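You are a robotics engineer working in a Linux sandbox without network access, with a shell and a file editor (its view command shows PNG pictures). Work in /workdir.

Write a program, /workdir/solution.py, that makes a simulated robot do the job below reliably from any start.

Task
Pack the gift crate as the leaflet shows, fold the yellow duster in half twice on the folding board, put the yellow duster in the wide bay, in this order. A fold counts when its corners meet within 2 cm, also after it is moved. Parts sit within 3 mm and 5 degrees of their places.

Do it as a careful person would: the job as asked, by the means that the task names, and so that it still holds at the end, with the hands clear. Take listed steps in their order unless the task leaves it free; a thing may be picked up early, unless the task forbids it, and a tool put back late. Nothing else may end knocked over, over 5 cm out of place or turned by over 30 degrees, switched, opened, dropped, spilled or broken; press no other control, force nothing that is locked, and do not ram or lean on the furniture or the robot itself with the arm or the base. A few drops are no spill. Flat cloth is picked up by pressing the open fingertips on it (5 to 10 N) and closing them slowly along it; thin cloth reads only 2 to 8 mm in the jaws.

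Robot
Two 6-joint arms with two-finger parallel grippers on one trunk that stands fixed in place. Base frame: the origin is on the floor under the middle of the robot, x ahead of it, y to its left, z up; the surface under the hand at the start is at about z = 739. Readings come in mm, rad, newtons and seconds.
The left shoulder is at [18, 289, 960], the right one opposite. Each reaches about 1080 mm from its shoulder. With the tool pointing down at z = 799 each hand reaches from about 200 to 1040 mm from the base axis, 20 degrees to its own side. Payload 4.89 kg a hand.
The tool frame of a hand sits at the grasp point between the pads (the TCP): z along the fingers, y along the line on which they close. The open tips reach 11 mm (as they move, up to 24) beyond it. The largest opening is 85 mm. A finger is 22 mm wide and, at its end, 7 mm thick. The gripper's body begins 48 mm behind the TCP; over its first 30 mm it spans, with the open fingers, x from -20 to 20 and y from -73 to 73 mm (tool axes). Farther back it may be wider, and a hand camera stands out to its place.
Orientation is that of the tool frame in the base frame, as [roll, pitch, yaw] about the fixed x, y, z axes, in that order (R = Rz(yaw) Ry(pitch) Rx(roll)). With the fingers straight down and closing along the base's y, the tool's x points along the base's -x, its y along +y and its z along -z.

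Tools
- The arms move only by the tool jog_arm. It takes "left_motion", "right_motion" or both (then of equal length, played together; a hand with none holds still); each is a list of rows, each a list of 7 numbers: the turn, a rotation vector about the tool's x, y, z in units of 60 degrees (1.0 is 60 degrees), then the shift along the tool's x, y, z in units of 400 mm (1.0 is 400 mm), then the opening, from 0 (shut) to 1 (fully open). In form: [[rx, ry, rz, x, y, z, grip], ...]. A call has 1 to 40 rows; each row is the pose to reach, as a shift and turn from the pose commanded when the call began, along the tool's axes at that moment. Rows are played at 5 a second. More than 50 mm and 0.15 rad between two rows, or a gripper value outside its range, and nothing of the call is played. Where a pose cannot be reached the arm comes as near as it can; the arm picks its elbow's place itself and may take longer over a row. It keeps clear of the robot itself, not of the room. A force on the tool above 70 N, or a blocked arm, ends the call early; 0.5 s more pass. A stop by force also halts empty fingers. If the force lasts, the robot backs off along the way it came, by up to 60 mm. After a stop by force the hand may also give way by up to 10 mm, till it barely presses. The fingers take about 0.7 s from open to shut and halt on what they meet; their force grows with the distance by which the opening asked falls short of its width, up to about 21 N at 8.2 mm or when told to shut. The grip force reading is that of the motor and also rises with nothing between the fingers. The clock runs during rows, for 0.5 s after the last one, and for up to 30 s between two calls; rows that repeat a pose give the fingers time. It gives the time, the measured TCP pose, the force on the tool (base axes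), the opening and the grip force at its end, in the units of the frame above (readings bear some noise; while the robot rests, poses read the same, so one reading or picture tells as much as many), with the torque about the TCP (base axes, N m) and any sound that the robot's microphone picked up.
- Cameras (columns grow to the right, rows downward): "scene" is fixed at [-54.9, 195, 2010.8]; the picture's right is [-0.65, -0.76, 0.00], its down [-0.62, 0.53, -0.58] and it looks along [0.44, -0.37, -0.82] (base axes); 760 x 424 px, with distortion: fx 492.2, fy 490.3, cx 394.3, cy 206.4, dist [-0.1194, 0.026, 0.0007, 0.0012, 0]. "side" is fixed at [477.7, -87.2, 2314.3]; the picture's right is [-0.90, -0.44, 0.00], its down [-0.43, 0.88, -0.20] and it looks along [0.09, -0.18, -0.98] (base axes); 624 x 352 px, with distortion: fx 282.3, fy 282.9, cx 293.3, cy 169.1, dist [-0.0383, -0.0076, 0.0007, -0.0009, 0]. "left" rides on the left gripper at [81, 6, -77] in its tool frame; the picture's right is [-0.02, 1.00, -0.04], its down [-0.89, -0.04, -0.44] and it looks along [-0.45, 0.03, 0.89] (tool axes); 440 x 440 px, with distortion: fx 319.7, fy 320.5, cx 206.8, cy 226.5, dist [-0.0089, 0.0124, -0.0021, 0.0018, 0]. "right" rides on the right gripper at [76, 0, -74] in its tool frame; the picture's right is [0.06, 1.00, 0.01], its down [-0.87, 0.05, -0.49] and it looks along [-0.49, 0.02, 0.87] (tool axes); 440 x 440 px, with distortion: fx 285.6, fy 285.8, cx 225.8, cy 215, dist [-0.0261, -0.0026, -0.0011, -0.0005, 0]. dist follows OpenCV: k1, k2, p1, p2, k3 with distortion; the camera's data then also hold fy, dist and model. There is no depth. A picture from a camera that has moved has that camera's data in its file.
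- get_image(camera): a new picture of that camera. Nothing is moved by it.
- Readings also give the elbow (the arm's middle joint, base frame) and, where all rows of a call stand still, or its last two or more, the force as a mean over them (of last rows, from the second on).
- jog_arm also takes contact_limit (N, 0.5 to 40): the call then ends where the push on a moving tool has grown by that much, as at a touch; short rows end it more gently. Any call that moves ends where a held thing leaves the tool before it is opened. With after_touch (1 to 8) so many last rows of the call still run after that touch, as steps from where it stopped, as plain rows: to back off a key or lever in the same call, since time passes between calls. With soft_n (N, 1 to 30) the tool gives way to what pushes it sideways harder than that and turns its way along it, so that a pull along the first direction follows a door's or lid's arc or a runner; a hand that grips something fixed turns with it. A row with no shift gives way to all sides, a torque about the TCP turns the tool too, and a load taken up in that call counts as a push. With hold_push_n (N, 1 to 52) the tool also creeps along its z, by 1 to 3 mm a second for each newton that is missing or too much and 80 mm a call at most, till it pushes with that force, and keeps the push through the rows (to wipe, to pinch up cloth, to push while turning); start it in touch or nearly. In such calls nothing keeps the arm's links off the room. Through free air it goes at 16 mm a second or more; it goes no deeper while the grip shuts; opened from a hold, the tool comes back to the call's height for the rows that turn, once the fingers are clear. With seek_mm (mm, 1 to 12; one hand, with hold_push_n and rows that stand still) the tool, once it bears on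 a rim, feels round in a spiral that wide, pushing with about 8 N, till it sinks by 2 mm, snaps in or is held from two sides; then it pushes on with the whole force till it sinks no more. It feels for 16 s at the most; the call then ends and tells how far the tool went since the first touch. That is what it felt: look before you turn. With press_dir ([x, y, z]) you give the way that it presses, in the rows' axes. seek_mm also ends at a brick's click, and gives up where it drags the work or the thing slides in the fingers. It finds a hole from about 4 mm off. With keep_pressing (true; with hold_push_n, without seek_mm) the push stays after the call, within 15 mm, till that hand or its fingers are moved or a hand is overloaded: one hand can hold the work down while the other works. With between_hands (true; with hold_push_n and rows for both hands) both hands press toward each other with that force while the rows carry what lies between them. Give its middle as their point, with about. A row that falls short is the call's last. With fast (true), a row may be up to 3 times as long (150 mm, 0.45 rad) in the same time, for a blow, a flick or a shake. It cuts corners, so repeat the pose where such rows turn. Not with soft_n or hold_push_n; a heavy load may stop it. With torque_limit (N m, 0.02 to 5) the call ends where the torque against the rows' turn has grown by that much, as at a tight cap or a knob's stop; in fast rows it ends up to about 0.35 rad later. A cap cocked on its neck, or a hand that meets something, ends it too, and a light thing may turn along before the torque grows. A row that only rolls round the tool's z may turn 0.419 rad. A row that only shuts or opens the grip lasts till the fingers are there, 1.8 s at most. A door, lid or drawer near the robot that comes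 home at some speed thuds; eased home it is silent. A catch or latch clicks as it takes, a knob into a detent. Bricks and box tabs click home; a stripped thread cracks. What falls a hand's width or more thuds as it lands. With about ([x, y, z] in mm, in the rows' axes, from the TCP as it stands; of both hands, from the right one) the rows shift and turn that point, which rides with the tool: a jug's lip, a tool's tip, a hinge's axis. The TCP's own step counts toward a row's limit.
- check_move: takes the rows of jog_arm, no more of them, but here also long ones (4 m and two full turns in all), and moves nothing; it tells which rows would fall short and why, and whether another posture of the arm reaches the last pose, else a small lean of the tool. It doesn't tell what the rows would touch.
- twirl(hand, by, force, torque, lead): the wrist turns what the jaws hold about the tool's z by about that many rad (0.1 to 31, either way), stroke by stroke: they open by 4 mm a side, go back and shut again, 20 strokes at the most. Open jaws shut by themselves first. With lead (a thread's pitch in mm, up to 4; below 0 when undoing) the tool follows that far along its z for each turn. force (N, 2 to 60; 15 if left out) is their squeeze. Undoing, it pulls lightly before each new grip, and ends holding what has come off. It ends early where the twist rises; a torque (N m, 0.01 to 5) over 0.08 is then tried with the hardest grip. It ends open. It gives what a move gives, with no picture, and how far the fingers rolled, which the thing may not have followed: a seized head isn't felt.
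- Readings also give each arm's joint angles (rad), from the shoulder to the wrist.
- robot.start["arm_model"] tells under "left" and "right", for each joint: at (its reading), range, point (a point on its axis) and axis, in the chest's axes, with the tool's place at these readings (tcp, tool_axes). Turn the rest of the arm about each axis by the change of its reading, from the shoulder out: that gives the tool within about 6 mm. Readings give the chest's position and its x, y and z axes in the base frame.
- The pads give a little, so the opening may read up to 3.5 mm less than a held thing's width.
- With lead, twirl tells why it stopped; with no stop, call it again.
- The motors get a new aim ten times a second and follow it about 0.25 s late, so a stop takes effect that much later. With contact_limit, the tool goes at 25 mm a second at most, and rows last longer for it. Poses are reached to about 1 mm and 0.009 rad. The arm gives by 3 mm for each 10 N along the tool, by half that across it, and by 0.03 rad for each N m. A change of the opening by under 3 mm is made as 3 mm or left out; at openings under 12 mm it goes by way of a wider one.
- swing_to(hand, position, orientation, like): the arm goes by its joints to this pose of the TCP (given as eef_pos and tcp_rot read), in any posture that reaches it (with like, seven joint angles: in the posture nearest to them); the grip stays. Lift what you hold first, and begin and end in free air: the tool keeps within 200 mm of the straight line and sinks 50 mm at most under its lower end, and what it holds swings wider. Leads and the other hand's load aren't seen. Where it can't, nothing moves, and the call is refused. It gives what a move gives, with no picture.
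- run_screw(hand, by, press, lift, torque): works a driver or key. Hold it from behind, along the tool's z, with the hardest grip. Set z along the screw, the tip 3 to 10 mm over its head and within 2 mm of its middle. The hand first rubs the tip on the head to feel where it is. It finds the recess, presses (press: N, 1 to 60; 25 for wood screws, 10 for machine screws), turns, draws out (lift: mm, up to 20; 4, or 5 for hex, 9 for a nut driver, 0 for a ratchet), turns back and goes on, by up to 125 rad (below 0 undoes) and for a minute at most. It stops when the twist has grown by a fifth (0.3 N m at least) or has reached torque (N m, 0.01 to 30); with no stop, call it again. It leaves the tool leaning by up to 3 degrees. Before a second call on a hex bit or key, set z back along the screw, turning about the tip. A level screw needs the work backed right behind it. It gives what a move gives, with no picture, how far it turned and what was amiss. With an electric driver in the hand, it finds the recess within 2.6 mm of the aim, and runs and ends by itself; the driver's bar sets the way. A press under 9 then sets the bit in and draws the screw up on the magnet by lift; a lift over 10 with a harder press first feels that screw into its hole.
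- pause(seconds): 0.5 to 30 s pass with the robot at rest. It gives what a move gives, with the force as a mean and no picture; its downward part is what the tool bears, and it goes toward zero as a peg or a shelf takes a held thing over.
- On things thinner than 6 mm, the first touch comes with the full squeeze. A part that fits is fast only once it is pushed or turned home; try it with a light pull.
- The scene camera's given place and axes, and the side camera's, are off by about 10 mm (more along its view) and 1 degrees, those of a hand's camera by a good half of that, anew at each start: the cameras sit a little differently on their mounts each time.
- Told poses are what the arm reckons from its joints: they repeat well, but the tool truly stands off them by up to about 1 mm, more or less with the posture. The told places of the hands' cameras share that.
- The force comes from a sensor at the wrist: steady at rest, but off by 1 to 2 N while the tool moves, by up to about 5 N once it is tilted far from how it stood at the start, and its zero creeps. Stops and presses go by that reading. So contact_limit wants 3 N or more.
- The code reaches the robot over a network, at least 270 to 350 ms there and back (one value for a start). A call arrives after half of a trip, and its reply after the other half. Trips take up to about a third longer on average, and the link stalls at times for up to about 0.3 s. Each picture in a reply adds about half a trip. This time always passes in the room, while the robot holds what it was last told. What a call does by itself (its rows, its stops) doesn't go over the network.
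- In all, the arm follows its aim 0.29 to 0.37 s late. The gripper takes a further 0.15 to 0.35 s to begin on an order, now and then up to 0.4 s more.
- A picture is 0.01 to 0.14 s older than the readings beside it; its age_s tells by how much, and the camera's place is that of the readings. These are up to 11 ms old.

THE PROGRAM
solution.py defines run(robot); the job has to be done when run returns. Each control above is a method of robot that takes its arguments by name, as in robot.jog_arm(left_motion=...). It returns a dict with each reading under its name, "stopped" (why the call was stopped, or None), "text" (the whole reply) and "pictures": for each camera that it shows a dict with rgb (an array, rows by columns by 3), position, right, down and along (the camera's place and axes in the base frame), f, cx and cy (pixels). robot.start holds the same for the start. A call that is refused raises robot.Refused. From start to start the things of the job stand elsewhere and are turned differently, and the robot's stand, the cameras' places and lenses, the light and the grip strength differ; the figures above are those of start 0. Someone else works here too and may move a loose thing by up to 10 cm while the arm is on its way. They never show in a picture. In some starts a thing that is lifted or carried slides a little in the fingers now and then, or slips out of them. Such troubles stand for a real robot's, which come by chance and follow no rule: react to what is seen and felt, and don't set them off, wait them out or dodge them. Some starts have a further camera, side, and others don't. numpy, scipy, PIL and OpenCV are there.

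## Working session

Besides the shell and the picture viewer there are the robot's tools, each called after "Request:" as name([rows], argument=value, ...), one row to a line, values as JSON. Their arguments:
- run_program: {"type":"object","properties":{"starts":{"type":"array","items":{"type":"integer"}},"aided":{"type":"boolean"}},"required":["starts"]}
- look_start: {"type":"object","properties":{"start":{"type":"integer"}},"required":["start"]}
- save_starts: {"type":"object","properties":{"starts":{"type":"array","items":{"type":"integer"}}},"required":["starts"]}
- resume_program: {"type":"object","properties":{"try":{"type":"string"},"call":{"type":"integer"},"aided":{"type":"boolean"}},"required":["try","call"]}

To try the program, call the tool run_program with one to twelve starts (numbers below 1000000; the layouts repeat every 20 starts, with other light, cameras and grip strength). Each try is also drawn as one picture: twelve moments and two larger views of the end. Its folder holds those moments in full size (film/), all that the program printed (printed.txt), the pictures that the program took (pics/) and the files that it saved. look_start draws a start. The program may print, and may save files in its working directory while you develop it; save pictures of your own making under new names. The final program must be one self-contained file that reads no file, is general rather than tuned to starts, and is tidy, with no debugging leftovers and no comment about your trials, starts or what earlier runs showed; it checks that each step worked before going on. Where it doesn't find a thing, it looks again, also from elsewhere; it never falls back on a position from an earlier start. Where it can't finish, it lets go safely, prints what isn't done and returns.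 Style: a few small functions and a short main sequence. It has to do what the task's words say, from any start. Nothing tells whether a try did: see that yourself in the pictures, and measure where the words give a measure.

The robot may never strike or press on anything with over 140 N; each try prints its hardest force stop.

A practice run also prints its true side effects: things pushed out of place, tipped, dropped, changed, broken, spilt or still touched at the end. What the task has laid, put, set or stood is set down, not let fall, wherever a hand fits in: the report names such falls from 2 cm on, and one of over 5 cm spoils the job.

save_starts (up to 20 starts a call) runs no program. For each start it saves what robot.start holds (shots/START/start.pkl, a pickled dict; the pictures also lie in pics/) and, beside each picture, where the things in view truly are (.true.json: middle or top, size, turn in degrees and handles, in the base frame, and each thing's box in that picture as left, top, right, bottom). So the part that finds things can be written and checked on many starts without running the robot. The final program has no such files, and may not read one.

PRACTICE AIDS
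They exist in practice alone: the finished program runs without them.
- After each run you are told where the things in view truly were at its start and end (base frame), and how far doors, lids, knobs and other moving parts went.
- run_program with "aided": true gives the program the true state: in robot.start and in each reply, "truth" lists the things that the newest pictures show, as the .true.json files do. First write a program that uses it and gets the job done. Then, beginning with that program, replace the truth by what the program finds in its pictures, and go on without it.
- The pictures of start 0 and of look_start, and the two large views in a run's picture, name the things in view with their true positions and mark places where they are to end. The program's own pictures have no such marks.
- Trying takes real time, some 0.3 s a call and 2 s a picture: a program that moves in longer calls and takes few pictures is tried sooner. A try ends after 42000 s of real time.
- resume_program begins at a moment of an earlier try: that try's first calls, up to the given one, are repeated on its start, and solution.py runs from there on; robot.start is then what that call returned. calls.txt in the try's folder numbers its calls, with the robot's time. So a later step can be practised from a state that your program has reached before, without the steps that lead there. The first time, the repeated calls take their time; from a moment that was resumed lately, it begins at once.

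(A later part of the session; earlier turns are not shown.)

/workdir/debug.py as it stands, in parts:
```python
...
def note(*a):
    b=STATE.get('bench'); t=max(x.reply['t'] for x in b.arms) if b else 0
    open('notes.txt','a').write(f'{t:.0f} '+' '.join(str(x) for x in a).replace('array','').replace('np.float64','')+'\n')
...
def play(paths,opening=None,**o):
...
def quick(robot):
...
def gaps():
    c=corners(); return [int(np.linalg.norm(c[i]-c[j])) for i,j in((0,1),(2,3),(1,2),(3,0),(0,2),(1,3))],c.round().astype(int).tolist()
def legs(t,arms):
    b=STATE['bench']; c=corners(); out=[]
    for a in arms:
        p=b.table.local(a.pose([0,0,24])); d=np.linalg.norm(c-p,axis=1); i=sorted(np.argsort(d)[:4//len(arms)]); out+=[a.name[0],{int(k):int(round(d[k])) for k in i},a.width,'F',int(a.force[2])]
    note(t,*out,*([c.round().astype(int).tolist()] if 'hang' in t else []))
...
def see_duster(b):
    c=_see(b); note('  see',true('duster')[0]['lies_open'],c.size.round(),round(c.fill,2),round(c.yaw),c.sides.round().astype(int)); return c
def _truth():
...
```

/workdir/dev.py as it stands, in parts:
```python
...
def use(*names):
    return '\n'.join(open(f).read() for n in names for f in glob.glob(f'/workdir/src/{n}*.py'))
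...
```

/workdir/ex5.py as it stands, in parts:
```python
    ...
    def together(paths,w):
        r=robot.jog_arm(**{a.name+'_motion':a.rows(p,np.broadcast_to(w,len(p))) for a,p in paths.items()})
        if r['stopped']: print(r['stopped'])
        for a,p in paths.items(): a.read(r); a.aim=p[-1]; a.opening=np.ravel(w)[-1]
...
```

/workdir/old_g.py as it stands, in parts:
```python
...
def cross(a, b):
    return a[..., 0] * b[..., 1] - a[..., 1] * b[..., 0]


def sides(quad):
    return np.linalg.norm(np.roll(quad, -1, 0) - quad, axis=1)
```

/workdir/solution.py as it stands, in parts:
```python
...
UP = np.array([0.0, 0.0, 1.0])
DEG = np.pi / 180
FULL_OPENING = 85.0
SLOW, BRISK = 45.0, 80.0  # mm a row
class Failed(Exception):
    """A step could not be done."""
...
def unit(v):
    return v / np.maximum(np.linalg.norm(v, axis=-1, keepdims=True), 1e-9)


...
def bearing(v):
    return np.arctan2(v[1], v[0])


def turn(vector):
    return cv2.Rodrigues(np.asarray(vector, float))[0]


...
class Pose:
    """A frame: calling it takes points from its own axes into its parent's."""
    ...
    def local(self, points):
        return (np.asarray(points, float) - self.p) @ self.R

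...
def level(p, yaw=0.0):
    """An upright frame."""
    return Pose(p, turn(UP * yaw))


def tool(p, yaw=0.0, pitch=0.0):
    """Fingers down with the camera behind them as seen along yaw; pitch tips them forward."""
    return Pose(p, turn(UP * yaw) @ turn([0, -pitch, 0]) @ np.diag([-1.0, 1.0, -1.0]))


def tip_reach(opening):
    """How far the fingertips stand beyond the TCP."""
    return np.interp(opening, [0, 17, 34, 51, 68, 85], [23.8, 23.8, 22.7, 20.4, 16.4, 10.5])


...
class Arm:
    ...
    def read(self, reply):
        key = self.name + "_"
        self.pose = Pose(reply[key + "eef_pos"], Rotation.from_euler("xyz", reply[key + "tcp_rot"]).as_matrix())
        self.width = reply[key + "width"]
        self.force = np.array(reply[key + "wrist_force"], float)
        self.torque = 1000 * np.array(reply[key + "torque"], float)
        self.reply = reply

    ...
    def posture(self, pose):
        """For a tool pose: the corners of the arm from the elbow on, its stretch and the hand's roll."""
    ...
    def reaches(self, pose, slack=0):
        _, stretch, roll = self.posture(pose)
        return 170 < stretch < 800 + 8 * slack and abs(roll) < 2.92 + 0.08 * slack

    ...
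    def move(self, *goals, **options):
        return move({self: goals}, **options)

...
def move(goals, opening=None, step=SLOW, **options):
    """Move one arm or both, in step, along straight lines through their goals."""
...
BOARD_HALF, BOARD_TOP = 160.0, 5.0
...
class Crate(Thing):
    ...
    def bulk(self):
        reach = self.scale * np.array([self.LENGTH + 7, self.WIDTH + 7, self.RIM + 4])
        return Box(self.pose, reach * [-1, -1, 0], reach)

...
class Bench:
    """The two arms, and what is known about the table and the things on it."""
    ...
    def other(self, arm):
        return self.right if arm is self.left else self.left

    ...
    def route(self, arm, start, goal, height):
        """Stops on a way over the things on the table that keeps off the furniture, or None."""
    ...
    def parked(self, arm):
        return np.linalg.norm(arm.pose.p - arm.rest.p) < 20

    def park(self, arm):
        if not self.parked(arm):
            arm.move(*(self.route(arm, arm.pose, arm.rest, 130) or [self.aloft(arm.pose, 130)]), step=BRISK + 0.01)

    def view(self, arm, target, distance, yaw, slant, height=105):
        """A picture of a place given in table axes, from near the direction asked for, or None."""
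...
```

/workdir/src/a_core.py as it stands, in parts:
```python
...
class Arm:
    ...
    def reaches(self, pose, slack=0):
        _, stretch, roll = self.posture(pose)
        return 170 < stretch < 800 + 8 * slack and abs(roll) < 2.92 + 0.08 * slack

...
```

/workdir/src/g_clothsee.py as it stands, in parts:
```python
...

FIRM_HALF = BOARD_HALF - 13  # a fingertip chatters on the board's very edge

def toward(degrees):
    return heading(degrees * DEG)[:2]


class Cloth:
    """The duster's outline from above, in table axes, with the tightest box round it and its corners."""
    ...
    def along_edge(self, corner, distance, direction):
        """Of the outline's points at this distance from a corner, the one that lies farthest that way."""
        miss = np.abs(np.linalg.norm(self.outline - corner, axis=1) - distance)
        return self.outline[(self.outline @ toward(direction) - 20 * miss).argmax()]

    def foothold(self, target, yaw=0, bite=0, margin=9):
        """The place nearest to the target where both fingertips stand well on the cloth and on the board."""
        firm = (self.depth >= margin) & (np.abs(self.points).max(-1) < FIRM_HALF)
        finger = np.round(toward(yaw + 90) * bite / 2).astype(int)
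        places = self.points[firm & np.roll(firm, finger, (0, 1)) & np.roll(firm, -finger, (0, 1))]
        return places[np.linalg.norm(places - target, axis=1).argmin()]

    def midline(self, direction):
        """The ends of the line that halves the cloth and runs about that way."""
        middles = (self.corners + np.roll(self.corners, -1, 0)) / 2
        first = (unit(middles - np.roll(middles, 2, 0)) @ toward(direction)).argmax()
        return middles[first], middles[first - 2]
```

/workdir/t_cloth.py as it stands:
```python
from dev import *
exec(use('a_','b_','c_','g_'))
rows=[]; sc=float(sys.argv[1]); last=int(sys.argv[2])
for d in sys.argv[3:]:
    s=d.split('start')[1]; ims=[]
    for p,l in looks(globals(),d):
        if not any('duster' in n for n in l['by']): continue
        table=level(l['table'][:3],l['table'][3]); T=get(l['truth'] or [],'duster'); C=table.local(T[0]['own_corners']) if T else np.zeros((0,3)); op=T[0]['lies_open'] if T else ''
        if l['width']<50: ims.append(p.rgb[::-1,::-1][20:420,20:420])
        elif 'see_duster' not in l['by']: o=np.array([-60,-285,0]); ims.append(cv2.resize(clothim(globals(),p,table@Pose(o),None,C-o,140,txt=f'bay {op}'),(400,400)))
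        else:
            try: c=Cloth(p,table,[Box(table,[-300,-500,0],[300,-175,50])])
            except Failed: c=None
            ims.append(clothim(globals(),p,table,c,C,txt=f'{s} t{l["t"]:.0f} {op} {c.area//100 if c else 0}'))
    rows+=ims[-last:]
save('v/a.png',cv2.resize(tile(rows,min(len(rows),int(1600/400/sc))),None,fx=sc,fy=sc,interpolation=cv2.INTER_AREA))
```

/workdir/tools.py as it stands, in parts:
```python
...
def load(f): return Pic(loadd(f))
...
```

```bash
cd /workdir && cat > src/h_cloth.py <<'E'


# ---------------------------------------------------------------- handling cloth

def see_duster(bench):
    bench.park(bench.right)
    bench.left.move(bench.left.pose, opening=FULL_OPENING)
    return Cloth(bench.view(bench.left, [0, 0, 0], 400, 0, 0), bench.table, [bench.crate.bulk()])


def over_board(bench, place, height=0, yaw=0):
    """An upright frame this high over the folding board; the place and the yaw, in degrees, are in table axes."""
    return bench.table @ level([*place, BOARD_TOP + height], yaw * DEG)


def fingertips(pitch):
    """The tool's pose with its shut fingertips standing on the origin, tipped forward by so many degrees."""
    pose = tool([0, 0, 0], 0, pitch * DEG)
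    return pose + -pose.R @ [np.clip(pitch / 2, -8, 8), 0, tip_reach(0)]


def steady_pitch(bench, places):
    """An upright hand chatters when it presses close to its own shoulder, so there it leans away from it."""
    farthest = np.linalg.norm(np.array(places) - bench.table.local(bench.left.base)[:2], axis=1).max()
    return np.interp(farthest, [680, 870], [-33, 0])


def tip_load(arm):
    """The upward force on the fingertips, and by how much the one on the tool's +y side bears more than the other."""
    torque = arm.torque - np.cross(arm.pose.R[:, 2] * tip_reach(arm.opening), arm.force)
    return np.array([arm.force[2], torque @ np.cross(arm.pose.R[:, 1], UP) / (arm.opening / 2 + 4)])


def press(grips, push):
    """Set the fingertips down and load them evenly, to about this many newtons a hand."""
    move({arm: [pose + 8 * UP] * 4 for arm, pose in grips.items()}, step=20)
    free = {arm: tip_load(arm) for arm in grips}
    goals = {arm: pose + UP * (tip_reach(arm.opening) - tip_reach(0) + 1 - 0.25 * push) for arm, pose in grips.items()}
    for _ in range(8):
        move({arm: [pose] * 4 for arm, pose in goals.items()}, step=5)
        lack = {arm: ([push, 0] + free[arm] - tip_load(arm)) * [1, arm.opening > 20] for arm in grips}
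        if all((np.abs(v) < [1.5 + 0.12 * push, 1 + 0.15 * push]).all() for v in lack.values()):
            break
        for arm, (force, lean) in lack.items():
            tip = arm.pose([0, 0, tip_reach(arm.opening)])
            roll = turn(np.cross(arm.pose.R[:, 1], UP) * np.clip(-0.022 * lean / push, -0.03, 0.03))
            goals[arm] = Pose(tip, roll) @ (arm.pose + -tip) + -UP * np.clip(0.33 * force, -4, 5)
    note("  load", _, *[(tip_load(arm) - free[arm]).round() for arm in grips])


def insist(goals, opening=None, step=12):
    """A move that goes on when a fold of the cloth drops off the fingers."""
    for _ in range(3):
        stopped = move(goals, opening, step)
        if not stopped or "left the tool" not in stopped:
            return


def approach(bench, arm, pose, opening):
    way = bench.route(arm, arm.pose, pose, 115 if bench.parked(arm) else 30)
    if way is None or arm.move(*way, opening=opening, step=BRISK + 0.01):
        raise Failed(f"the {arm.name} hand does not get to the duster")


def within_reach(arm, pose):
    """The pose, leant about its fingertips toward the arm's shoulder as far as is needed to get there."""
    tip = pose([0, 0, tip_reach(0)])
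    for angle in np.arange(0, 56) * DEG:
        lean = turn(unit(np.cross(tip - arm.base, UP)) * angle)
        leant = Pose(tip + lean @ (pose.p - tip), lean @ pose.R)
        if arm.reaches(leant):
            return leant
    raise Failed(f"the work lies out of the {arm.name} hand's reach")


def shut_along(arms):
    """Shut the fingers slowly, with their tips staying at one height."""
    for _ in range(3):
        start = max(arm.width for arm in arms)
        widths = np.linspace(start, 0, 2 + int(start / 8))[1:]
        paths = {arm: [arm.pose @ Pose([0, 0, tip_reach(start) - tip_reach(w)]) for w in widths] for arm in arms}
        if "left the tool" not in (play(paths, widths) or ""):
            return


def pinch(bench, hands, frame, bite, push):
    """Pinch up a ridge along the frame's x; hands gives each tool's pose in it. Tells whether all got some cloth."""
    grips = {arm: frame @ pose for arm, pose in hands.items()}
    for arm, pose in grips.items():
        approach(bench, arm, within_reach(arm, pose + 40 * UP), bite)
    press(grips, push)
    legs("pressed", grips)
    shut_along(hands)
    legs("shut", grips)
    insist({arm: [arm.pose + UP * (10 + 0.33 * push)] for arm in hands}, step=8)
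    note("pinched", [arm.width for arm in hands])
    return all(arm.width > 0.4 for arm in hands)


def carry(hands, *frames, step=20):
    """Move the hands as one. Tells whether they still hold the cloth."""
    goals = {arm: [within_reach(arm, frame @ pose) for frame in frames] for arm, pose in hands.items()}
    return not move(goals, step=step) and all(arm.width > 0.4 for arm in hands)


def let_go(hands, away):
    """Open the fingers a little and draw them up and away off the ridge."""
    insist({arm: [arm.pose] for arm in hands}, 18)
    insist({arm: [within_reach(arm, arm.pose + away + 24 * UP)] for arm in hands}, step=6)
    insist({arm: [within_reach(arm, arm.pose + 50 * UP)] for arm in hands}, step=20)


# ---------------------------------------------------------------- spreading the duster

def slide(bench, stages, opening, push):
    """Press the left fingertips on the cloth and slide it through stages of place and yaw."""
    arm, hand = bench.left, fingertips(steady_pitch(bench, [place for place, _ in stages]))
    start, *way = (over_board(bench, place, 0, yaw) @ hand for place, yaw in stages)
    approach(bench, arm, start + 38 * UP, opening)
    press({arm: start}, push)
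    sunk = arm.pose.p - start.p
    for pose in way:
        insist({arm: [pose + sunk]})
    insist({arm: [arm.pose + 40 * UP]}, step=20)
    return see_duster(bench)


def pull(bench, cloth, place, *way):
    """Draw the cloth along a way by a place on its edge; press further in if it does not follow."""
    for margin in (12, 20, 28):
        start, before = cloth.foothold(place, margin=margin), cloth
        cloth = slide(bench, [(stop, 0) for stop in (start, *way)], 0, 6)
        if np.linalg.norm(cloth.centre - before.centre) > 0.15 * np.linalg.norm(way[-1] - start) - 10:
            break
    return cloth


def draw_out(bench, cloth):
    """Pull the heap by its left side toward the front, so that this edge trails out straight."""
    near_half = cloth.outline[cloth.outline[:, 0] < cloth.centre[0] + 10]
    cloth = pull(bench, cloth, near_half[(near_half @ toward(92)).argmax()], [-FIRM_HALF, 135])
    return pull(bench, cloth, cloth.along_edge(cloth.tip(135), 70, 60), [-FIRM_HALF, 140])


def quarter_turn(bench, cloth):
    """Bring the left edge round to the far side and pull it straight."""
    cloth = pull(bench, cloth, cloth.along_edge(cloth.tip(135), 175, 70), [100, 120], [135, 60], [125, -70])
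    return pull(bench, cloth, cloth.tip(70), [125, 138])


def dangle(bench, cloth):
    """Hold the far side and pay the rest out over the table's edge, where it falls open; then draw it back."""
    corner = cloth.tip(50)
    along = unit(cloth.along_edge(corner, 170, -20) - corner)
    yaw = bearing(along) / DEG + 90
    place = cloth.foothold(corner + 132 * along - 48 * toward(yaw), yaw, 88)
    return slide(bench, [(place, yaw), ([0, 25], 0), ([-FIRM_HALF, 25], -4), ([-60, 20], -4), ([55, 0], -2)], 80, 14)


def is_flat(cloth):
    return cloth.sides.min() > 0.925 * cloth.sides.max() > 215 and cloth.bulge < 1.056


def spread(bench, cloth):
    if cloth.area < 45000:
        cloth = draw_out(bench, cloth)
    for _ in range(6):
        cloth = dangle(bench, quarter_turn(bench, cloth))
        note("ROUND", *gaps())
        if is_flat(cloth):
            break
    return cloth


# ---------------------------------------------------------------- folding the duster

HANG = 155  # the height at which half of the duster hangs free


def drape(bench, hands, lifted, end):
    """Lift the cloth by its crease and draw it in over the table's edge, which lays its halves together."""
    way = ((TABLE_FRONT - 18, HANG), (TABLE_FRONT - 18, 70), (TABLE_FRONT + 5, 30), (TABLE_FRONT + 50, 16), (end, 12))
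    held = carry(hands, lifted)
    legs("hang", hands)
    held = held and carry(hands, *(over_board(bench, [x, 0], height, 90) for x, height in way), step=15)
    note("laid", held, *gaps())
    let_go(hands, bench.table.R @ [12, 0, 0])
    return see_duster(bench)


def first_fold(bench, cloth):
    left, right = cloth.midline(90)
    middle, half, yaw = (left + right) / 2, np.linalg.norm(left - right) / 2 - 18, bearing(left - right) / DEG
    hands = {arm: level([arm.side * half, 0, 0], (1 - arm.side) * 90 * DEG) @ fingertips(-25) for arm in bench.arms[::-1]}
    if pinch(bench, hands, over_board(bench, middle, 0, yaw), 44, 18):
        return drape(bench, hands, over_board(bench, middle, HANG, yaw), -10)
    let_go(hands, np.zeros(3))
    return see_duster(bench)


def second_fold(bench, cloth):
    far, near = cloth.midline(0)
    middle, yaw = (far + near) / 2, bearing(far - near) / DEG
    hands = {bench.left: fingertips(steady_pitch(bench, [middle]))}
    if pinch(bench, hands, over_board(bench, middle, 0, yaw), 56, 28):
        return drape(bench, hands, over_board(bench, middle, HANG, yaw), 90)
    let_go(hands, np.zeros(3))
    return see_duster(bench)


def put_away(bench, cloth):
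    far, near = cloth.midline(0)
    yaw, hands = bearing(far - near) / DEG, {bench.left: fingertips(0)}
    frame = over_board(bench, far - 12 * toward(yaw), 0, yaw + 90)
    if pinch(bench, hands, frame, 50, 20):
        bay = bench.crate.bay()
        carry(hands, frame + 190 * UP)
        legs("hang", hands)
        way = ((125, 190), (125, 140), (90, 135), (50, 110), (10, 75), (-30, 42), (-52, 18))
        held = carry(hands, *(bay @ Pose([0, y, z]) for y, z in way), step=15)
        note("laid", held, *gaps())
    let_go(hands, np.zeros(3))
E
python3 - <<'E'
p='/workdir/src/g_clothsee.py'; s=open(p).read()
s=s.replace("axis=1)\n\n    def tip","axis=1)\n        self.bulge = self.area / max(cv2.contourArea(np.float32(self.corners)), 1)\n\n    def tip")
s=s.replace("FIRM_HALF = ","TABLE_FRONT = -195.0  # in table axes\nFIRM_HALF = ")
open(p,'w').write(s)
p='/workdir/debug.py'; s=open(p).read()
s=s.replace("round(c.fill,2),","round(c.bulge,3),")
open(p,'w').write(s)
E
cat > ex14.py <<'E'

@guarded
def run(robot):
    b=quick(robot); L,R=b.arms; s=STATE['s']
    c=spread(b,see_duster(b))
    c=first_fold(b,c); note('FOLD1',*gaps())
    far,near=c.midline(0); p=far+0.3*(near-far)
    c=slide(b,[(p,bearing(far-near)/DEG),([70,0],0)],80,14); note('SLID',*gaps())
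    c=second_fold(b,c); note('FOLD2',*gaps())
    put_away(b,c); L.move(L.pose,opening=85); b.view(L,[-60,-285,0],300,0,0); note('BAY',*gaps())
E
cat src/*.py debug.py ex14.py > solution.py; python3 -c "import solution"
cat > t_reach.py <<'E'
from dev import *
exec(use('a_','b_','c_','d_','e_','f_','g_','h_'))
Q=pickle.load(open('cal/quick.pkl','rb'))
for q in sorted(Q.values(),key=lambda q:q['s']):
    class Rb: start=pickle.load(open(f'shots/{q["s"]}/start.pkl','rb'))
    b=Bench(Rb); b.table=level(q['table'][:3],q['table'][3]); L,R=b.arms
    h={arm: level([arm.side * 112, 0, 0], (1 - arm.side) * 90 * DEG) @ fingertips(-25) for arm in b.arms}
    f=lambda a,p:'%d/%d/%d'%(np.hypot(*(p([0,0,-242])-a.base)[:2]),a.posture(p)[1],a.posture(p)[2]/DEG)
    print(q['s'],b.table.local(L.base)[:2].round(),'R',f(R,over_board(b,[-28,0],0,90)@h[R]),'L edge',f(L,over_board(b,[-213,0],70,90)@h[L]),'L2 edge',f(L,over_board(b,[-213,0],70,90)@fingertips(-33)),f(L,over_board(b,[-213,0],155,90)@fingertips(-33)))
E
python3 t_reach.py
```

```text
0 [-637.  107.] R 730/620/-126 L edge 437/342/55 L2 edge 425/323/63 425/360/63
1 [-643.  179.] R 686/575/-120 L edge 432/330/64 L2 edge 432/324/75 432/356/75
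2 [-413.   -3.] R 833/726/-129 L edge 297/224/14 L2 edge 245/179/18 245/249/18
3 [-429.   59.] R 742/634/-131 L edge 267/199/21 L2 edge 229/166/29 229/239/29
4 [-556.  123.] R 673/563/-128 L edge 355/262/49 L2 edge 343/242/60 343/289/60
5 [-500.   43.] R 839/731/-126 L edge 336/250/32 L2 edge 302/215/40 302/271/40
6 [-609.  155.] R 653/542/-125 L edge 400/307/59 L2 edge 395/294/69 395/335/69
7 [-685.  134.] R 673/563/-125 L edge 479/381/61 L2 edge 471/368/69 471/400/69
8 [-460.   58.] R 833/725/-123 L edge 293/218/27 L2 edge 259/184/35 259/251/35
9 [-498.   71.] R 854/746/-121 L edge 319/234/35 L2 edge 292/203/44 292/261/44
10 [-536.   45.] R 681/572/-137 L edge 365/278/37 L2 edge 335/245/45 335/295/45
11 [-589.  157.] R 580/468/-129 L edge 381/283/57 L2 edge 376/270/68 376/310/68
12 [-517.   36.] R 837/730/-127 L edge 353/267/34 L2 edge 320/233/41 320/286/41
13 [-534.    9.] R 913/806/-124 L edge 382/300/33 L2 edge 346/263/40 346/313/40
14 [-533.   50.] R 821/713/-127 L edge 360/279/37 L2 edge 331/248/45 331/301/45
```

```bash
cd /workdir && sed -i 's/return 170 < stretch/return 160 < stretch/' src/a_core.py && cat src/*.py debug.py ex14.py > solution.py && cat > csum.sh <<'E'
# sh csum.sh 039 [pattern]
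for d in runs/$1*; do echo "== $d rounds $(grep -c ROUND $d/notes.txt)"; grep -v 'left the tool.*insist slide' $d/notes.txt | grep -E "${2:-!!|>>|CRASH|pinched|laid|FOLD|SLID|BAY}" | cut -c1-170; done
E
```

```text
(no output)
```

Request:
run_program(starts=[0,2,3,7,12,13], aided=true)

```text
start 0: the program ran to its end; ended at 379 s after 175 calls; force stops 0; side effects: none; picture: runs/039_start0/film.png
truly, at the start (base frame, mm): long pale divider middle [762.0, -275.0, 763.0], turned -96.0 degrees; short dark divider middle [695.0, -268.0, 763.0], turned -96.0 degrees; long pale divider middle [797.0, -271.0, 763.0], turned -97.0 degrees; short dark divider middle [727.0, -279.0, 763.0], turned -98.0 degrees; name board middle [661.0, -264.0, 763.0], turned -96.0 degrees; feed bottle middle [501.0, -171.0, 782.0], turned 104.0 degrees; twine spool middle [476.0, -328.0, 770.0], turned -69.0 degrees; oil bottle middle [625.0, -371.0, 782.0], turned 167.0 degrees; seedling pot middle [588.0, -196.0, 770.0], turned 156.0 degrees; wax jar middle [718.0, -384.0, 769.0], turned -3.0 degrees; seedling pot middle [526.0, -274.0, 770.0], turned 149.0 degrees; yellow duster middle [656.0, 206.0, 759.0], its own corners [[726.0, 296.0, 768.0], [745.0, 225.0, 744.0], [578.0, 151.0, 744.0], [647.0, 267.0, 749.0]], 32% lying open; folding board top [682.0, 247.0, 744.0], turned -96.0 degrees; wide bay top [579.0, -21.0, 744.0], turned -107.0 degrees; gift crate middle [634.0, -38.0, 762.0], turned -107.0 degrees
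truly, at the end (base frame, mm): long pale divider middle [762.0, -275.0, 763.0], turned -96.0 degrees; short dark divider middle [695.0, -268.0, 763.0], turned -96.0 degrees; long pale divider middle [797.0, -271.0, 763.0], turned -97.0 degrees; short dark divider middle [727.0, -279.0, 763.0], turned -98.0 degrees; name board middle [661.0, -264.0, 763.0], turned -96.0 degrees; feed bottle middle [501.0, -171.0, 782.0], turned 104.0 degrees; twine spool middle [476.0, -328.0, 770.0], turned -69.0 degrees; oil bottle middle [625.0, -371.0, 782.0], turned 167.0 degrees; seedling pot middle [588.0, -196.0, 770.0], turned 156.0 degrees; wax jar middle [718.0, -384.0, 769.0], turned -3.0 degrees; seedling pot middle [526.0, -274.0, 770.0], turned 149.0 degrees; yellow duster middle [575.0, -46.0, 757.0], its own corners [[512.0, 22.0, 745.0], [543.0, 39.0, 752.0], [547.0, 39.0, 747.0], [542.0, -22.0, 745.0]], 25% lying open; folding board top [682.0, 247.0, 744.0], turned -96.0 degrees; wide bay top [579.0, -21.0, 744.0], turned -107.0 degrees; gift crate middle [634.0, -38.0, 762.0], turned -107.0 degrees; leaflet middle [979.0, -158.0, 871.0], turned -91.0 degrees

start 2: the program ran to its end; ended at 305 s after 140 calls; force stops 0; side effects: duster on the floor; picture: runs/039_start2/film.png
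truly, at the start (base frame, mm): long pale divider middle [713.0, 52.0, 764.0], turned -77.0 degrees; short dark divider middle [648.0, 41.0, 764.0], turned -76.0 degrees; long pale divider middle [746.0, 60.0, 764.0], turned -77.0 degrees; short dark divider middle [683.0, 36.0, 764.0], turned -77.0 degrees; name board middle [614.0, 38.0, 764.0], turned -74.0 degrees; feed bottle middle [501.0, 56.0, 783.0], turned -84.0 degrees; twine spool middle [497.0, -128.0, 771.0], turned -44.0 degrees; oil bottle middle [430.0, 38.0, 783.0], turned 61.0 degrees; seedling pot middle [576.0, -70.0, 771.0], turned -84.0 degrees; wax jar middle [527.0, -1.0, 770.0], turned 102.0 degrees; seedling pot middle [448.0, -63.0, 771.0], turned -60.0 degrees; yellow duster middle [439.0, 507.0, 761.0], its own corners [[501.0, 590.0, 759.0], [524.0, 527.0, 752.0], [342.0, 417.0, 746.0], [409.0, 580.0, 754.0]], 34% lying open; folding board top [462.0, 516.0, 745.0], turned -77.0 degrees; wide bay top [468.0, 241.0, 746.0], turned -83.0 degrees; gift crate middle [524.0, 248.0, 763.0], turned -83.0 degrees; wooden pot middle [888.0, -220.0, 1208.0], turned -74.0 degrees
truly, at the end (base frame, mm): long pale divider middle [713.0, 52.0, 764.0], turned -77.0 degrees; short dark divider middle [648.0, 41.0, 764.0], turned -76.0 degrees; long pale divider middle [746.0, 60.0, 764.0], turned -77.0 degrees; short dark divider middle [683.0, 36.0, 764.0], turned -77.0 degrees; name board middle [614.0, 38.0, 764.0], turned -74.0 degrees; feed bottle middle [501.0, 56.0, 783.0], turned -84.0 degrees; twine spool middle [497.0, -128.0, 771.0], turned -44.0 degrees; oil bottle middle [430.0, 38.0, 783.0], turned 61.0 degrees; seedling pot middle [576.0, -70.0, 771.0], turned -84.0 degrees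; wax jar middle [527.0, -1.0, 770.0], turned 102.0 degrees; seedling pot middle [448.0, -63.0, 771.0], turned -60.0 degrees; yellow duster middle [285.0, 484.0, 8.0], its own corners [[234.0, 635.0, 6.0], [326.0, 579.0, 1.0], [382.0, 366.0, 10.0], [364.0, 445.0, 2.0]], 42% lying open; folding board top [462.0, 516.0, 745.0], turned -77.0 degrees; wide bay top [468.0, 241.0, 746.0], turned -83.0 degrees; gift crate middle [524.0, 248.0, 763.0], turned -83.0 degrees; leaflet middle [842.0, 306.0, 881.0], turned -84.0 degrees

start 3: the program ran to its end; ended at 538 s after 249 calls; force stops 1, the hardest at 90 N; side effects: duster is still touched; picture: runs/039_start3/film.png
truly, at the start (base frame, mm): long pale divider middle [584.0, -97.0, 767.0], turned -84.0 degrees; short dark divider middle [616.0, -94.0, 767.0], turned -84.0 degrees; long pale divider middle [712.0, -84.0, 767.0], turned -84.0 degrees; short dark divider middle [648.0, -90.0, 767.0], turned -84.0 degrees; name board middle [680.0, -87.0, 767.0], turned -84.0 degrees; feed bottle middle [511.0, -72.0, 785.0], turned -146.0 degrees; twine spool middle [452.0, -74.0, 774.0], turned -22.0 degrees; oil bottle middle [380.0, -57.0, 785.0], turned 131.0 degrees; seedling pot middle [538.0, -181.0, 773.0], turned 64.0 degrees; wax jar middle [444.0, -208.0, 773.0], turned 36.0 degrees; seedling pot middle [389.0, -124.0, 773.0], turned 104.0 degrees; yellow duster middle [515.0, 427.0, 766.0], its own corners [[591.0, 508.0, 758.0], [596.0, 433.0, 765.0], [417.0, 363.0, 749.0], [501.0, 491.0, 772.0]], 31% lying open; folding board top [493.0, 406.0, 749.0], turned -84.0 degrees; wide bay top [455.0, 139.0, 749.0], turned -94.0 degrees; leaflet middle [857.0, 157.0, 883.0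], turned -76.0 degrees; gift crate middle [510.0, 136.0, 766.0], turned -94.0 degrees
truly, at the end (base frame, mm): long pale divider middle [584.0, -97.0, 767.0], turned -84.0 degrees; short dark divider middle [616.0, -94.0, 767.0], turned -84.0 degrees; long pale divider middle [712.0, -84.0, 767.0], turned -84.0 degrees; short dark divider middle [648.0, -90.0, 767.0], turned -84.0 degrees; name board middle [680.0, -87.0, 767.0], turned -84.0 degrees; feed bottle middle [511.0, -72.0, 785.0], turned -146.0 degrees; twine spool middle [452.0, -74.0, 774.0], turned -22.0 degrees; oil bottle middle [380.0, -57.0, 785.0], turned 131.0 degrees; seedling pot middle [538.0, -181.0, 773.0], turned 64.0 degrees; wax jar middle [444.0, -208.0, 773.0], turned 36.0 degrees; seedling pot middle [389.0, -124.0, 773.0], turned 104.0 degrees; yellow duster middle [537.0, 412.0, 855.0], its own corners [[483.0, 377.0, 792.0], [520.0, 423.0, 796.0], [513.0, 423.0, 768.0], [497.0, 404.0, 768.0]], 10% lying open; folding board top [493.0, 406.0, 749.0], turned -84.0 degrees; wide bay top [455.0, 139.0, 749.0], turned -94.0 degrees; gift crate middle [510.0, 136.0, 766.0], turned -94.0 degrees; leaflet middle [857.0, 157.0, 883.0], turned -76.0 degrees

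start 7: the program ran to its end; ended at 280 s after 123 calls; force stops 0; side effects: none; picture: runs/039_start7/film.png
truly, at the start (base frame, mm): long pale divider middle [770.0, -377.0, 766.0], turned 78.0 degrees; short dark divider middle [665.0, -366.0, 766.0], turned -102.0 degrees; long pale divider middle [699.0, -373.0, 766.0], turned 78.0 degrees; short dark divider middle [733.0, -380.0, 766.0], turned -102.0 degrees; name board middle [630.0, -359.0, 766.0], turned -102.0 degrees; feed bottle middle [655.0, -491.0, 786.0], turned 158.0 degrees; twine spool middle [542.0, -248.0, 774.0], turned -96.0 degrees; oil bottle middle [476.0, -232.0, 786.0], turned -6.0 degrees; seedling pot middle [534.0, -441.0, 774.0], turned -53.0 degrees; wax jar middle [463.0, -428.0, 773.0], turned -40.0 degrees; seedling pot middle [523.0, -338.0, 774.0], turned 73.0 degrees; yellow duster middle [725.0, 117.0, 763.0], its own corners [[823.0, 183.0, 763.0], [829.0, 118.0, 747.0], [613.0, 49.0, 747.0], [670.0, 205.0, 747.0]], 37% lying open; folding board top [702.0, 147.0, 746.0], turned -102.0 degrees; wide bay top [575.0, -99.0, 747.0], turned -103.0 degrees; gift crate middle [633.0, -112.0, 765.0], turned -103.0 degrees; wooden pot middle [774.0, -700.0, 1211.0], turned -100.0 degrees
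truly, at the end (base frame, mm): long pale divider middle [770.0, -377.0, 766.0], turned 78.0 degrees; short dark divider middle [665.0, -366.0, 766.0], turned -102.0 degrees; long pale divider middle [699.0, -373.0, 766.0], turned 78.0 degrees; short dark divider middle [733.0, -380.0, 766.0], turned -102.0 degrees; name board middle [630.0, -359.0, 766.0], turned -102.0 degrees; feed bottle middle [655.0, -491.0, 786.0], turned 158.0 degrees; twine spool middle [542.0, -248.0, 774.0], turned -96.0 degrees; oil bottle middle [476.0, -232.0, 786.0], turned -6.0 degrees; seedling pot middle [534.0, -441.0, 774.0], turned -53.0 degrees; wax jar middle [463.0, -428.0, 773.0], turned -40.0 degrees; seedling pot middle [523.0, -338.0, 774.0], turned 73.0 degrees; yellow duster middle [581.0, -131.0, 763.0], its own corners [[560.0, -71.0, 748.0], [540.0, -98.0, 748.0], [523.0, -38.0, 748.0], [546.0, -51.0, 748.0]], 25% lying open; folding board top [702.0, 147.0, 746.0], turned -102.0 degrees; wide bay top [575.0, -99.0, 747.0], turned -103.0 degrees; gift crate middle [633.0, -112.0, 765.0], turned -103.0 degrees; leaflet middle [968.0, -198.0, 870.0], turned -112.0 degrees

start 12: the program ran to its end; ended at 265 s after 114 calls; force stops 0; side effects: none; picture: runs/039_start12/film.png
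truly, at the start (base frame, mm): long pale divider middle [787.0, -36.0, 762.0], turned -83.0 degrees; short dark divider middle [718.0, -39.0, 762.0], turned -82.0 degrees; long pale divider middle [821.0, -24.0, 762.0], turned -82.0 degrees; short dark divider middle [752.0, -34.0, 762.0], turned -82.0 degrees; name board middle [686.0, -59.0, 762.0], turned -80.0 degrees; feed bottle middle [648.0, -156.0, 781.0], turned -92.0 degrees; twine spool middle [552.0, -135.0, 769.0], turned 79.0 degrees; oil bottle middle [441.0, 40.0, 781.0], turned -143.0 degrees; seedling pot middle [507.0, -2.0, 769.0], turned -78.0 degrees; wax jar middle [622.0, 29.0, 768.0], turned 40.0 degrees; seedling pot middle [628.0, -66.0, 769.0], turned 106.0 degrees; yellow duster middle [552.0, 407.0, 759.0], its own corners [[613.0, 500.0, 759.0], [636.0, 434.0, 754.0], [448.0, 333.0, 742.0], [559.0, 476.0, 753.0]], 29% lying open; folding board top [577.0, 456.0, 742.0], turned -82.0 degrees; wide bay top [535.0, 164.0, 742.0], turned -90.0 degrees; gift crate middle [595.0, 164.0, 761.0], turned -90.0 degrees; leaflet middle [950.0, 227.0, 863.0], turned -75.0 degrees
truly, at the end (base frame, mm): long pale divider middle [787.0, -36.0, 762.0], turned -83.0 degrees; short dark divider middle [718.0, -39.0, 762.0], turned -82.0 degrees; long pale divider middle [821.0, -24.0, 762.0], turned -82.0 degrees; short dark divider middle [752.0, -34.0, 762.0], turned -82.0 degrees; name board middle [686.0, -59.0, 762.0], turned -80.0 degrees; feed bottle middle [648.0, -156.0, 781.0], turned -92.0 degrees; twine spool middle [552.0, -135.0, 769.0], turned 79.0 degrees; oil bottle middle [441.0, 40.0, 781.0], turned -143.0 degrees; seedling pot middle [507.0, -2.0, 769.0], turned -78.0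 degrees; wax jar middle [622.0, 29.0, 768.0], turned 40.0 degrees; seedling pot middle [628.0, -66.0, 769.0], turned 106.0 degrees; yellow duster middle [545.0, 135.0, 755.0], its own corners [[508.0, 200.0, 743.0], [510.0, 140.0, 743.0], [457.0, 182.0, 748.0], [484.0, 200.0, 743.0]], 24% lying open; folding board top [577.0, 456.0, 742.0], turned -82.0 degrees; wide bay top [535.0, 164.0, 742.0], turned -90.0 degrees; gift crate middle [595.0, 164.0, 761.0], turned -90.0 degrees; leaflet middle [950.0, 227.0, 863.0], turned -75.0 degrees

start 13: the program ran to its end; ended at 253 s after 112 calls; force stops 0; side effects: none; picture: runs/039_start13/film.png
truly, at the start (base frame, mm): long pale divider middle [829.0, 63.0, 772.0], turned -77.0 degrees; short dark divider middle [761.0, 48.0, 772.0], turned -77.0 degrees; long pale divider middle [727.0, 40.0, 772.0], turned 103.0 degrees; short dark divider middle [795.0, 56.0, 772.0], turned -77.0 degrees; name board middle [863.0, 71.0, 772.0], turned 103.0 degrees; feed bottle middle [584.0, -3.0, 792.0], turned 75.0 degrees; twine spool middle [658.0, -40.0, 780.0], turned 153.0 degrees; oil bottle middle [597.0, -100.0, 792.0], turned 27.0 degrees; seedling pot middle [533.0, -33.0, 779.0], turned -76.0 degrees; wax jar middle [559.0, 80.0, 779.0], turned -110.0 degrees; seedling pot middle [660.0, 96.0, 779.0], turned 20.0 degrees; yellow duster middle [571.0, 527.0, 769.0], its own corners [[622.0, 634.0, 770.0], [665.0, 566.0, 757.0], [501.0, 420.0, 753.0], [473.0, 575.0, 753.0]], 37% lying open; wide bay top [562.0, 227.0, 753.0], turned -79.0 degrees; gift crate middle [621.0, 238.0, 771.0], turned -79.0 degrees
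truly, at the end (base frame, mm): long pale divider middle [829.0, 63.0, 772.0], turned -77.0 degrees; short dark divider middle [761.0, 48.0, 772.0], turned -77.0 degrees; long pale divider middle [727.0, 40.0, 772.0], turned 103.0 degrees; short dark divider middle [795.0, 56.0, 772.0], turned -77.0 degrees; name board middle [863.0, 71.0, 772.0], turned 103.0 degrees; feed bottle middle [584.0, -3.0, 792.0], turned 75.0 degrees; twine spool middle [658.0, -40.0, 780.0], turned 153.0 degrees; oil bottle middle [597.0, -100.0, 792.0], turned 27.0 degrees; seedling pot middle [533.0, -33.0, 779.0], turned -76.0 degrees; wax jar middle [559.0, 80.0, 779.0], turned -110.0 degrees; seedling pot middle [660.0, 96.0, 779.0], turned 20.0 degrees; yellow duster middle [555.0, 212.0, 759.0], its own corners [[494.0, 289.0, 754.0], [498.0, 251.0, 754.0], [466.0, 229.0, 754.0], [479.0, 250.0, 754.0]], 28% lying open; folding board top [583.0, 531.0, 752.0], turned -77.0 degrees; wide bay top [562.0, 227.0, 753.0], turned -79.0 degrees; gift crate middle [621.0, 238.0, 771.0], turned -79.0 degrees; leaflet middle [977.0, 222.0, 887.0], turned -72.0 degrees
```

```bash
cd /workdir && sh csum.sh 039; python3 t_cloth.py 0.7 5 runs/039*
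```

```text
== runs/039_start0 rounds 3
260 !! right None [ -2.1   -0.6  -10.24] insist pinch
260 !! left None [-1.8  -1.1  -7.44] insist pinch
260 pinched [2.1, 2.1]
272 laid True [12, 33, 262, 260, 260, 260] [[-124, 123, 5], [-112, 124, 6], [-124, -138, 5], [-91, -135, 8]]
285 FOLD1 [10, 28, 258, 257, 256, 257] [[-124, 123, 5], [-113, 124, 5], [-128, -134, 5], [-100, -133, 8]]
302 SLID [11, 25, 257, 257, 255, 257] [[-16, 129, 5], [-4, 130, 5], [-19, -127, 5], [6, -127, 9]]
309 !! left None [0.61 0.24 8.63] press pinch
321 !! left None [ -2.3    1.7  -10.74] insist pinch
321 pinched [2.5]
335 laid True [53, 135, 10, 114, 59, 135] [[17, -86, 5], [-25, -54, 14], [-27, -46, 8], [103, -9, 5]]
344 FOLD2 [50, 134, 9, 118, 54, 136] [[11, -85, 5], [-27, -54, 13], [-27, -47, 7], [102, -9, 5]]
359 !! left None [ -1.6  -0.4 -11.1] insist pinch
359 pinched [3.2]
371 laid True [35, 62, 6, 52, 37, 61] [[-143, -242, 6], [-115, -222, 14], [-113, -221, 8], [-111, -283, 6]]
379 BAY [36, 61, 6, 53, 38, 61] [[-146, -242, 6], [-116, -221, 13], [-113, -221, 8], [-111, -282, 6]]
== runs/039_start12 rounds 1
141 !! right None [ -2.6    0.4  -10.54] insist pinch
141 !! left None [-2.4  -0.8  -6.94] insist pinch
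141 pinched [1.9, 1.6]
152 laid True [94, 14, 252, 245, 254, 247] [[-19, -109, 5], [-112, -129, 5], [-121, 124, 10], [-108, 119, 5]]
165 FOLD1 [94, 14, 253, 245, 255, 247] [[-23, -111, 5], [-116, -128, 7], [-121, 125, 10], [-108, 119, 5]]
184 SLID [75, 13, 253, 241, 250, 247] [[61, -109, 5], [-12, -127, 6], [-24, 127, 10], [-12, 121, 5]]
191 !! left None [1.02 0.19 9.26] press pinch
201 !! left None [-2.   -0.6  -9.04] insist pinch
201 pinched [2.4]
216 laid True [51, 18, 65, 25, 42, 59] [[-7, -30, 5], [44, -34, 5], [-9, -72, 9], [-12, -55, 5]]
225 FOLD2 [52, 18, 68, 26, 44, 61] [[-8, -30, 5], [44, -34, 5], [-12, -74, 9], [-14, -56, 5]]
245 !! left None [-3.1 -0.8 -9.6] insist pinch
245 pinched [2.4]
256 laid True [59, 43, 65, 24, 63, 64] [[-104, -245, 6], [-110, -304, 6], [-164, -266, 6], [-128, -242, 6]]
265 BAY [60, 32, 67, 24, 54, 65] [[-104, -244, 6], [-110, -304, 6], [-157, -255, 11], [-128, -241, 6]]
== runs/039_start13 rounds 1
119 !! right None [1.49 0.92 7.3 ] press pinch
133 !! right None [ -1.4    0.   -10.64] insist pinch
133 !! left None [-1.2  -1.8  -6.94] insist pinch
133 pinched [2.0, 2.0]
143 laid True [5, 7, 265, 263, 270, 258] [[-123, -132, 6], [-124, -126, 7], [-116, 139, 6], [-116, 132, 6]]
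157 FOLD1 [6, 6, 263, 263, 269, 257] [[-123, -132, 6], [-123, -125, 7], [-116, 138, 7], [-116, 132, 6]]
165 !! left None [1.18 0.6  6.95] press slide
177 SLID [6, 5, 257, 258, 263, 252] [[-13, -136, 6], [-13, -129, 7], [-24, 128, 7], [-24, 123, 6]]
185 !! left None [0.31 0.14 9.96] press pinch
191 !! left None [ -1.5   -2.3  -10.84] insist pinch
191 pinched [2.4]
205 laid True [52, 3, 21, 43, 46, 20] [[-46, -42, 6], [4, -56, 6], [-11, -72, 6], [-12, -69, 6]]
214 FOLD2 [52, 3, 21, 42, 46, 20] [[-46, -43, 6], [4, -56, 6], [-11, -72, 6], [-12, -69, 6]]
232 !! left None [ -1.9  -0.6 -10. ] insist pinch
232 pinched [2.4]
244 laid True [39, 24, 38, 42, 67, 19] [[-141, -215, 7], [-146, -254, 7], [-182, -268, 7], [-165, -250, 7]]
252 BAY [38, 24, 38, 41, 66, 19] [[-141, -216, 7], [-146, -254, 7], [-182, -268, 7], [-165, -250, 7]]
== runs/039_start2 rounds 3
284 !! right None [ -0.6   -1.1  -11.04] insist pinch
284 pinched [1.7, 2.0]
290 !! right the arm fell short [-154.29  -36.77  142.55] carry drape
290 !! left the arm fell short [-173.22  -41.23  142.45] carry drape
290 >> right hand out of reach, approached as far as the arm can: row 13 (row 13: the arm would meet the other arm; short by 15.0 mm and 0.017 rad)
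290 >> left joints allow a turn about the tool's z of: [3.316, -2.618]
290 >> right joints allow a turn about the tool's z of: [0.0, -0.175]
290 laid False [7, 10, 258, 260, 265, 253] [[-185, 130, 45], [-186, 123, 48], [-170, -135, 54], [-175, -130, 46]]
304 CRASH [('run', 1548), ('first_fold', 1432), ('drape', 1424), ('see_duster', 1521), ('see_duster', 1244), ('__init__', 1201)] Failed('the duster is not to be seen on t
== runs/039_start3 rounds 6
473 !! right stopped in row 6 (left hand): the force on the tool passed its limit at 90 N (the readings are from after the stop); the commanded pose is now the measured o
473 !! left stopped in row 6 (left hand): the force on the tool passed its limit at 90 N (the readings are from after the stop); the commanded pose is now the measured on
474 pinched [1.7, 2.0]
485 laid True [263, 262, 18, 16, 279, 246] [[-100, -138, 5], [-121, 124, 6], [-114, 141, 11], [-103, -122, 5]]
499 FOLD1 [263, 262, 18, 16, 279, 246] [[-102, -138, 5], [-122, 124, 6], [-115, 141, 11], [-103, -122, 5]]
517 SLID [252, 251, 18, 17, 268, 235] [[-5, -135, 5], [-15, 117, 6], [-7, 133, 11], [-4, -118, 5]]
525 !! left None [0.37 0.02 9.06] press pinch
536 !! left None [-2.4  -0.4  -8.94] insist pinch
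536 pinched [2.4]
538 CRASH [('run', 1551), ('second_fold', 1442), ('drape', 1421), ('carry', 1338), ('within_reach', 1309)] Failed("the work lies out of the left hand's reach")
== runs/039_start7 rounds 1
146 !! right None [-1.6  -0.3  -9.94] insist pinch
146 !! left None [-1.3  -1.   -7.44] insist pinch
146 pinched [2.0, 2.0]
158 laid True [3, 45, 257, 212, 254, 215] [[-123, -109, 11], [-124, -112, 12], [-100, 144, 6], [-120, 103, 6]]
171 FOLD1 [5, 29, 250, 217, 246, 220] [[-123, -109, 11], [-128, -112, 11], [-116, 138, 6], [-115, 108, 6]]
191 SLID [6, 23, 241, 213, 236, 218] [[5, -114, 11], [2, -120, 12], [-36, 118, 6], [-27, 97, 6]]
199 !! left None [ 1.   -0.64  8.02] press pinch
207 !! left None [ -2.4    1.6  -10.94] insist pinch
207 pinched [3.1]
222 laid True [9, 20, 68, 52, 64, 54] [[77, -61, 6], [74, -53, 6], [33, -107, 6], [32, -87, 6]]
232 FOLD2 [7, 23, 75, 57, 74, 58] [[78, -60, 12], [76, -56, 6], [27, -114, 6], [30, -91, 6]]
258 !! left None [ -1.6   0.7 -11.4] insist pinch
258 pinched [3.7]
270 laid True [32, 25, 55, 21, 43, 45] [[-95, -244, 8], [-107, -274, 7], [-136, -227, 7], [-111, -229, 7]]
279 BAY [33, 26, 62, 24, 49, 47] [[-94, -243, 7], [-108, -273, 7], [-137, -218, 7], [-111, -226, 7]]
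```

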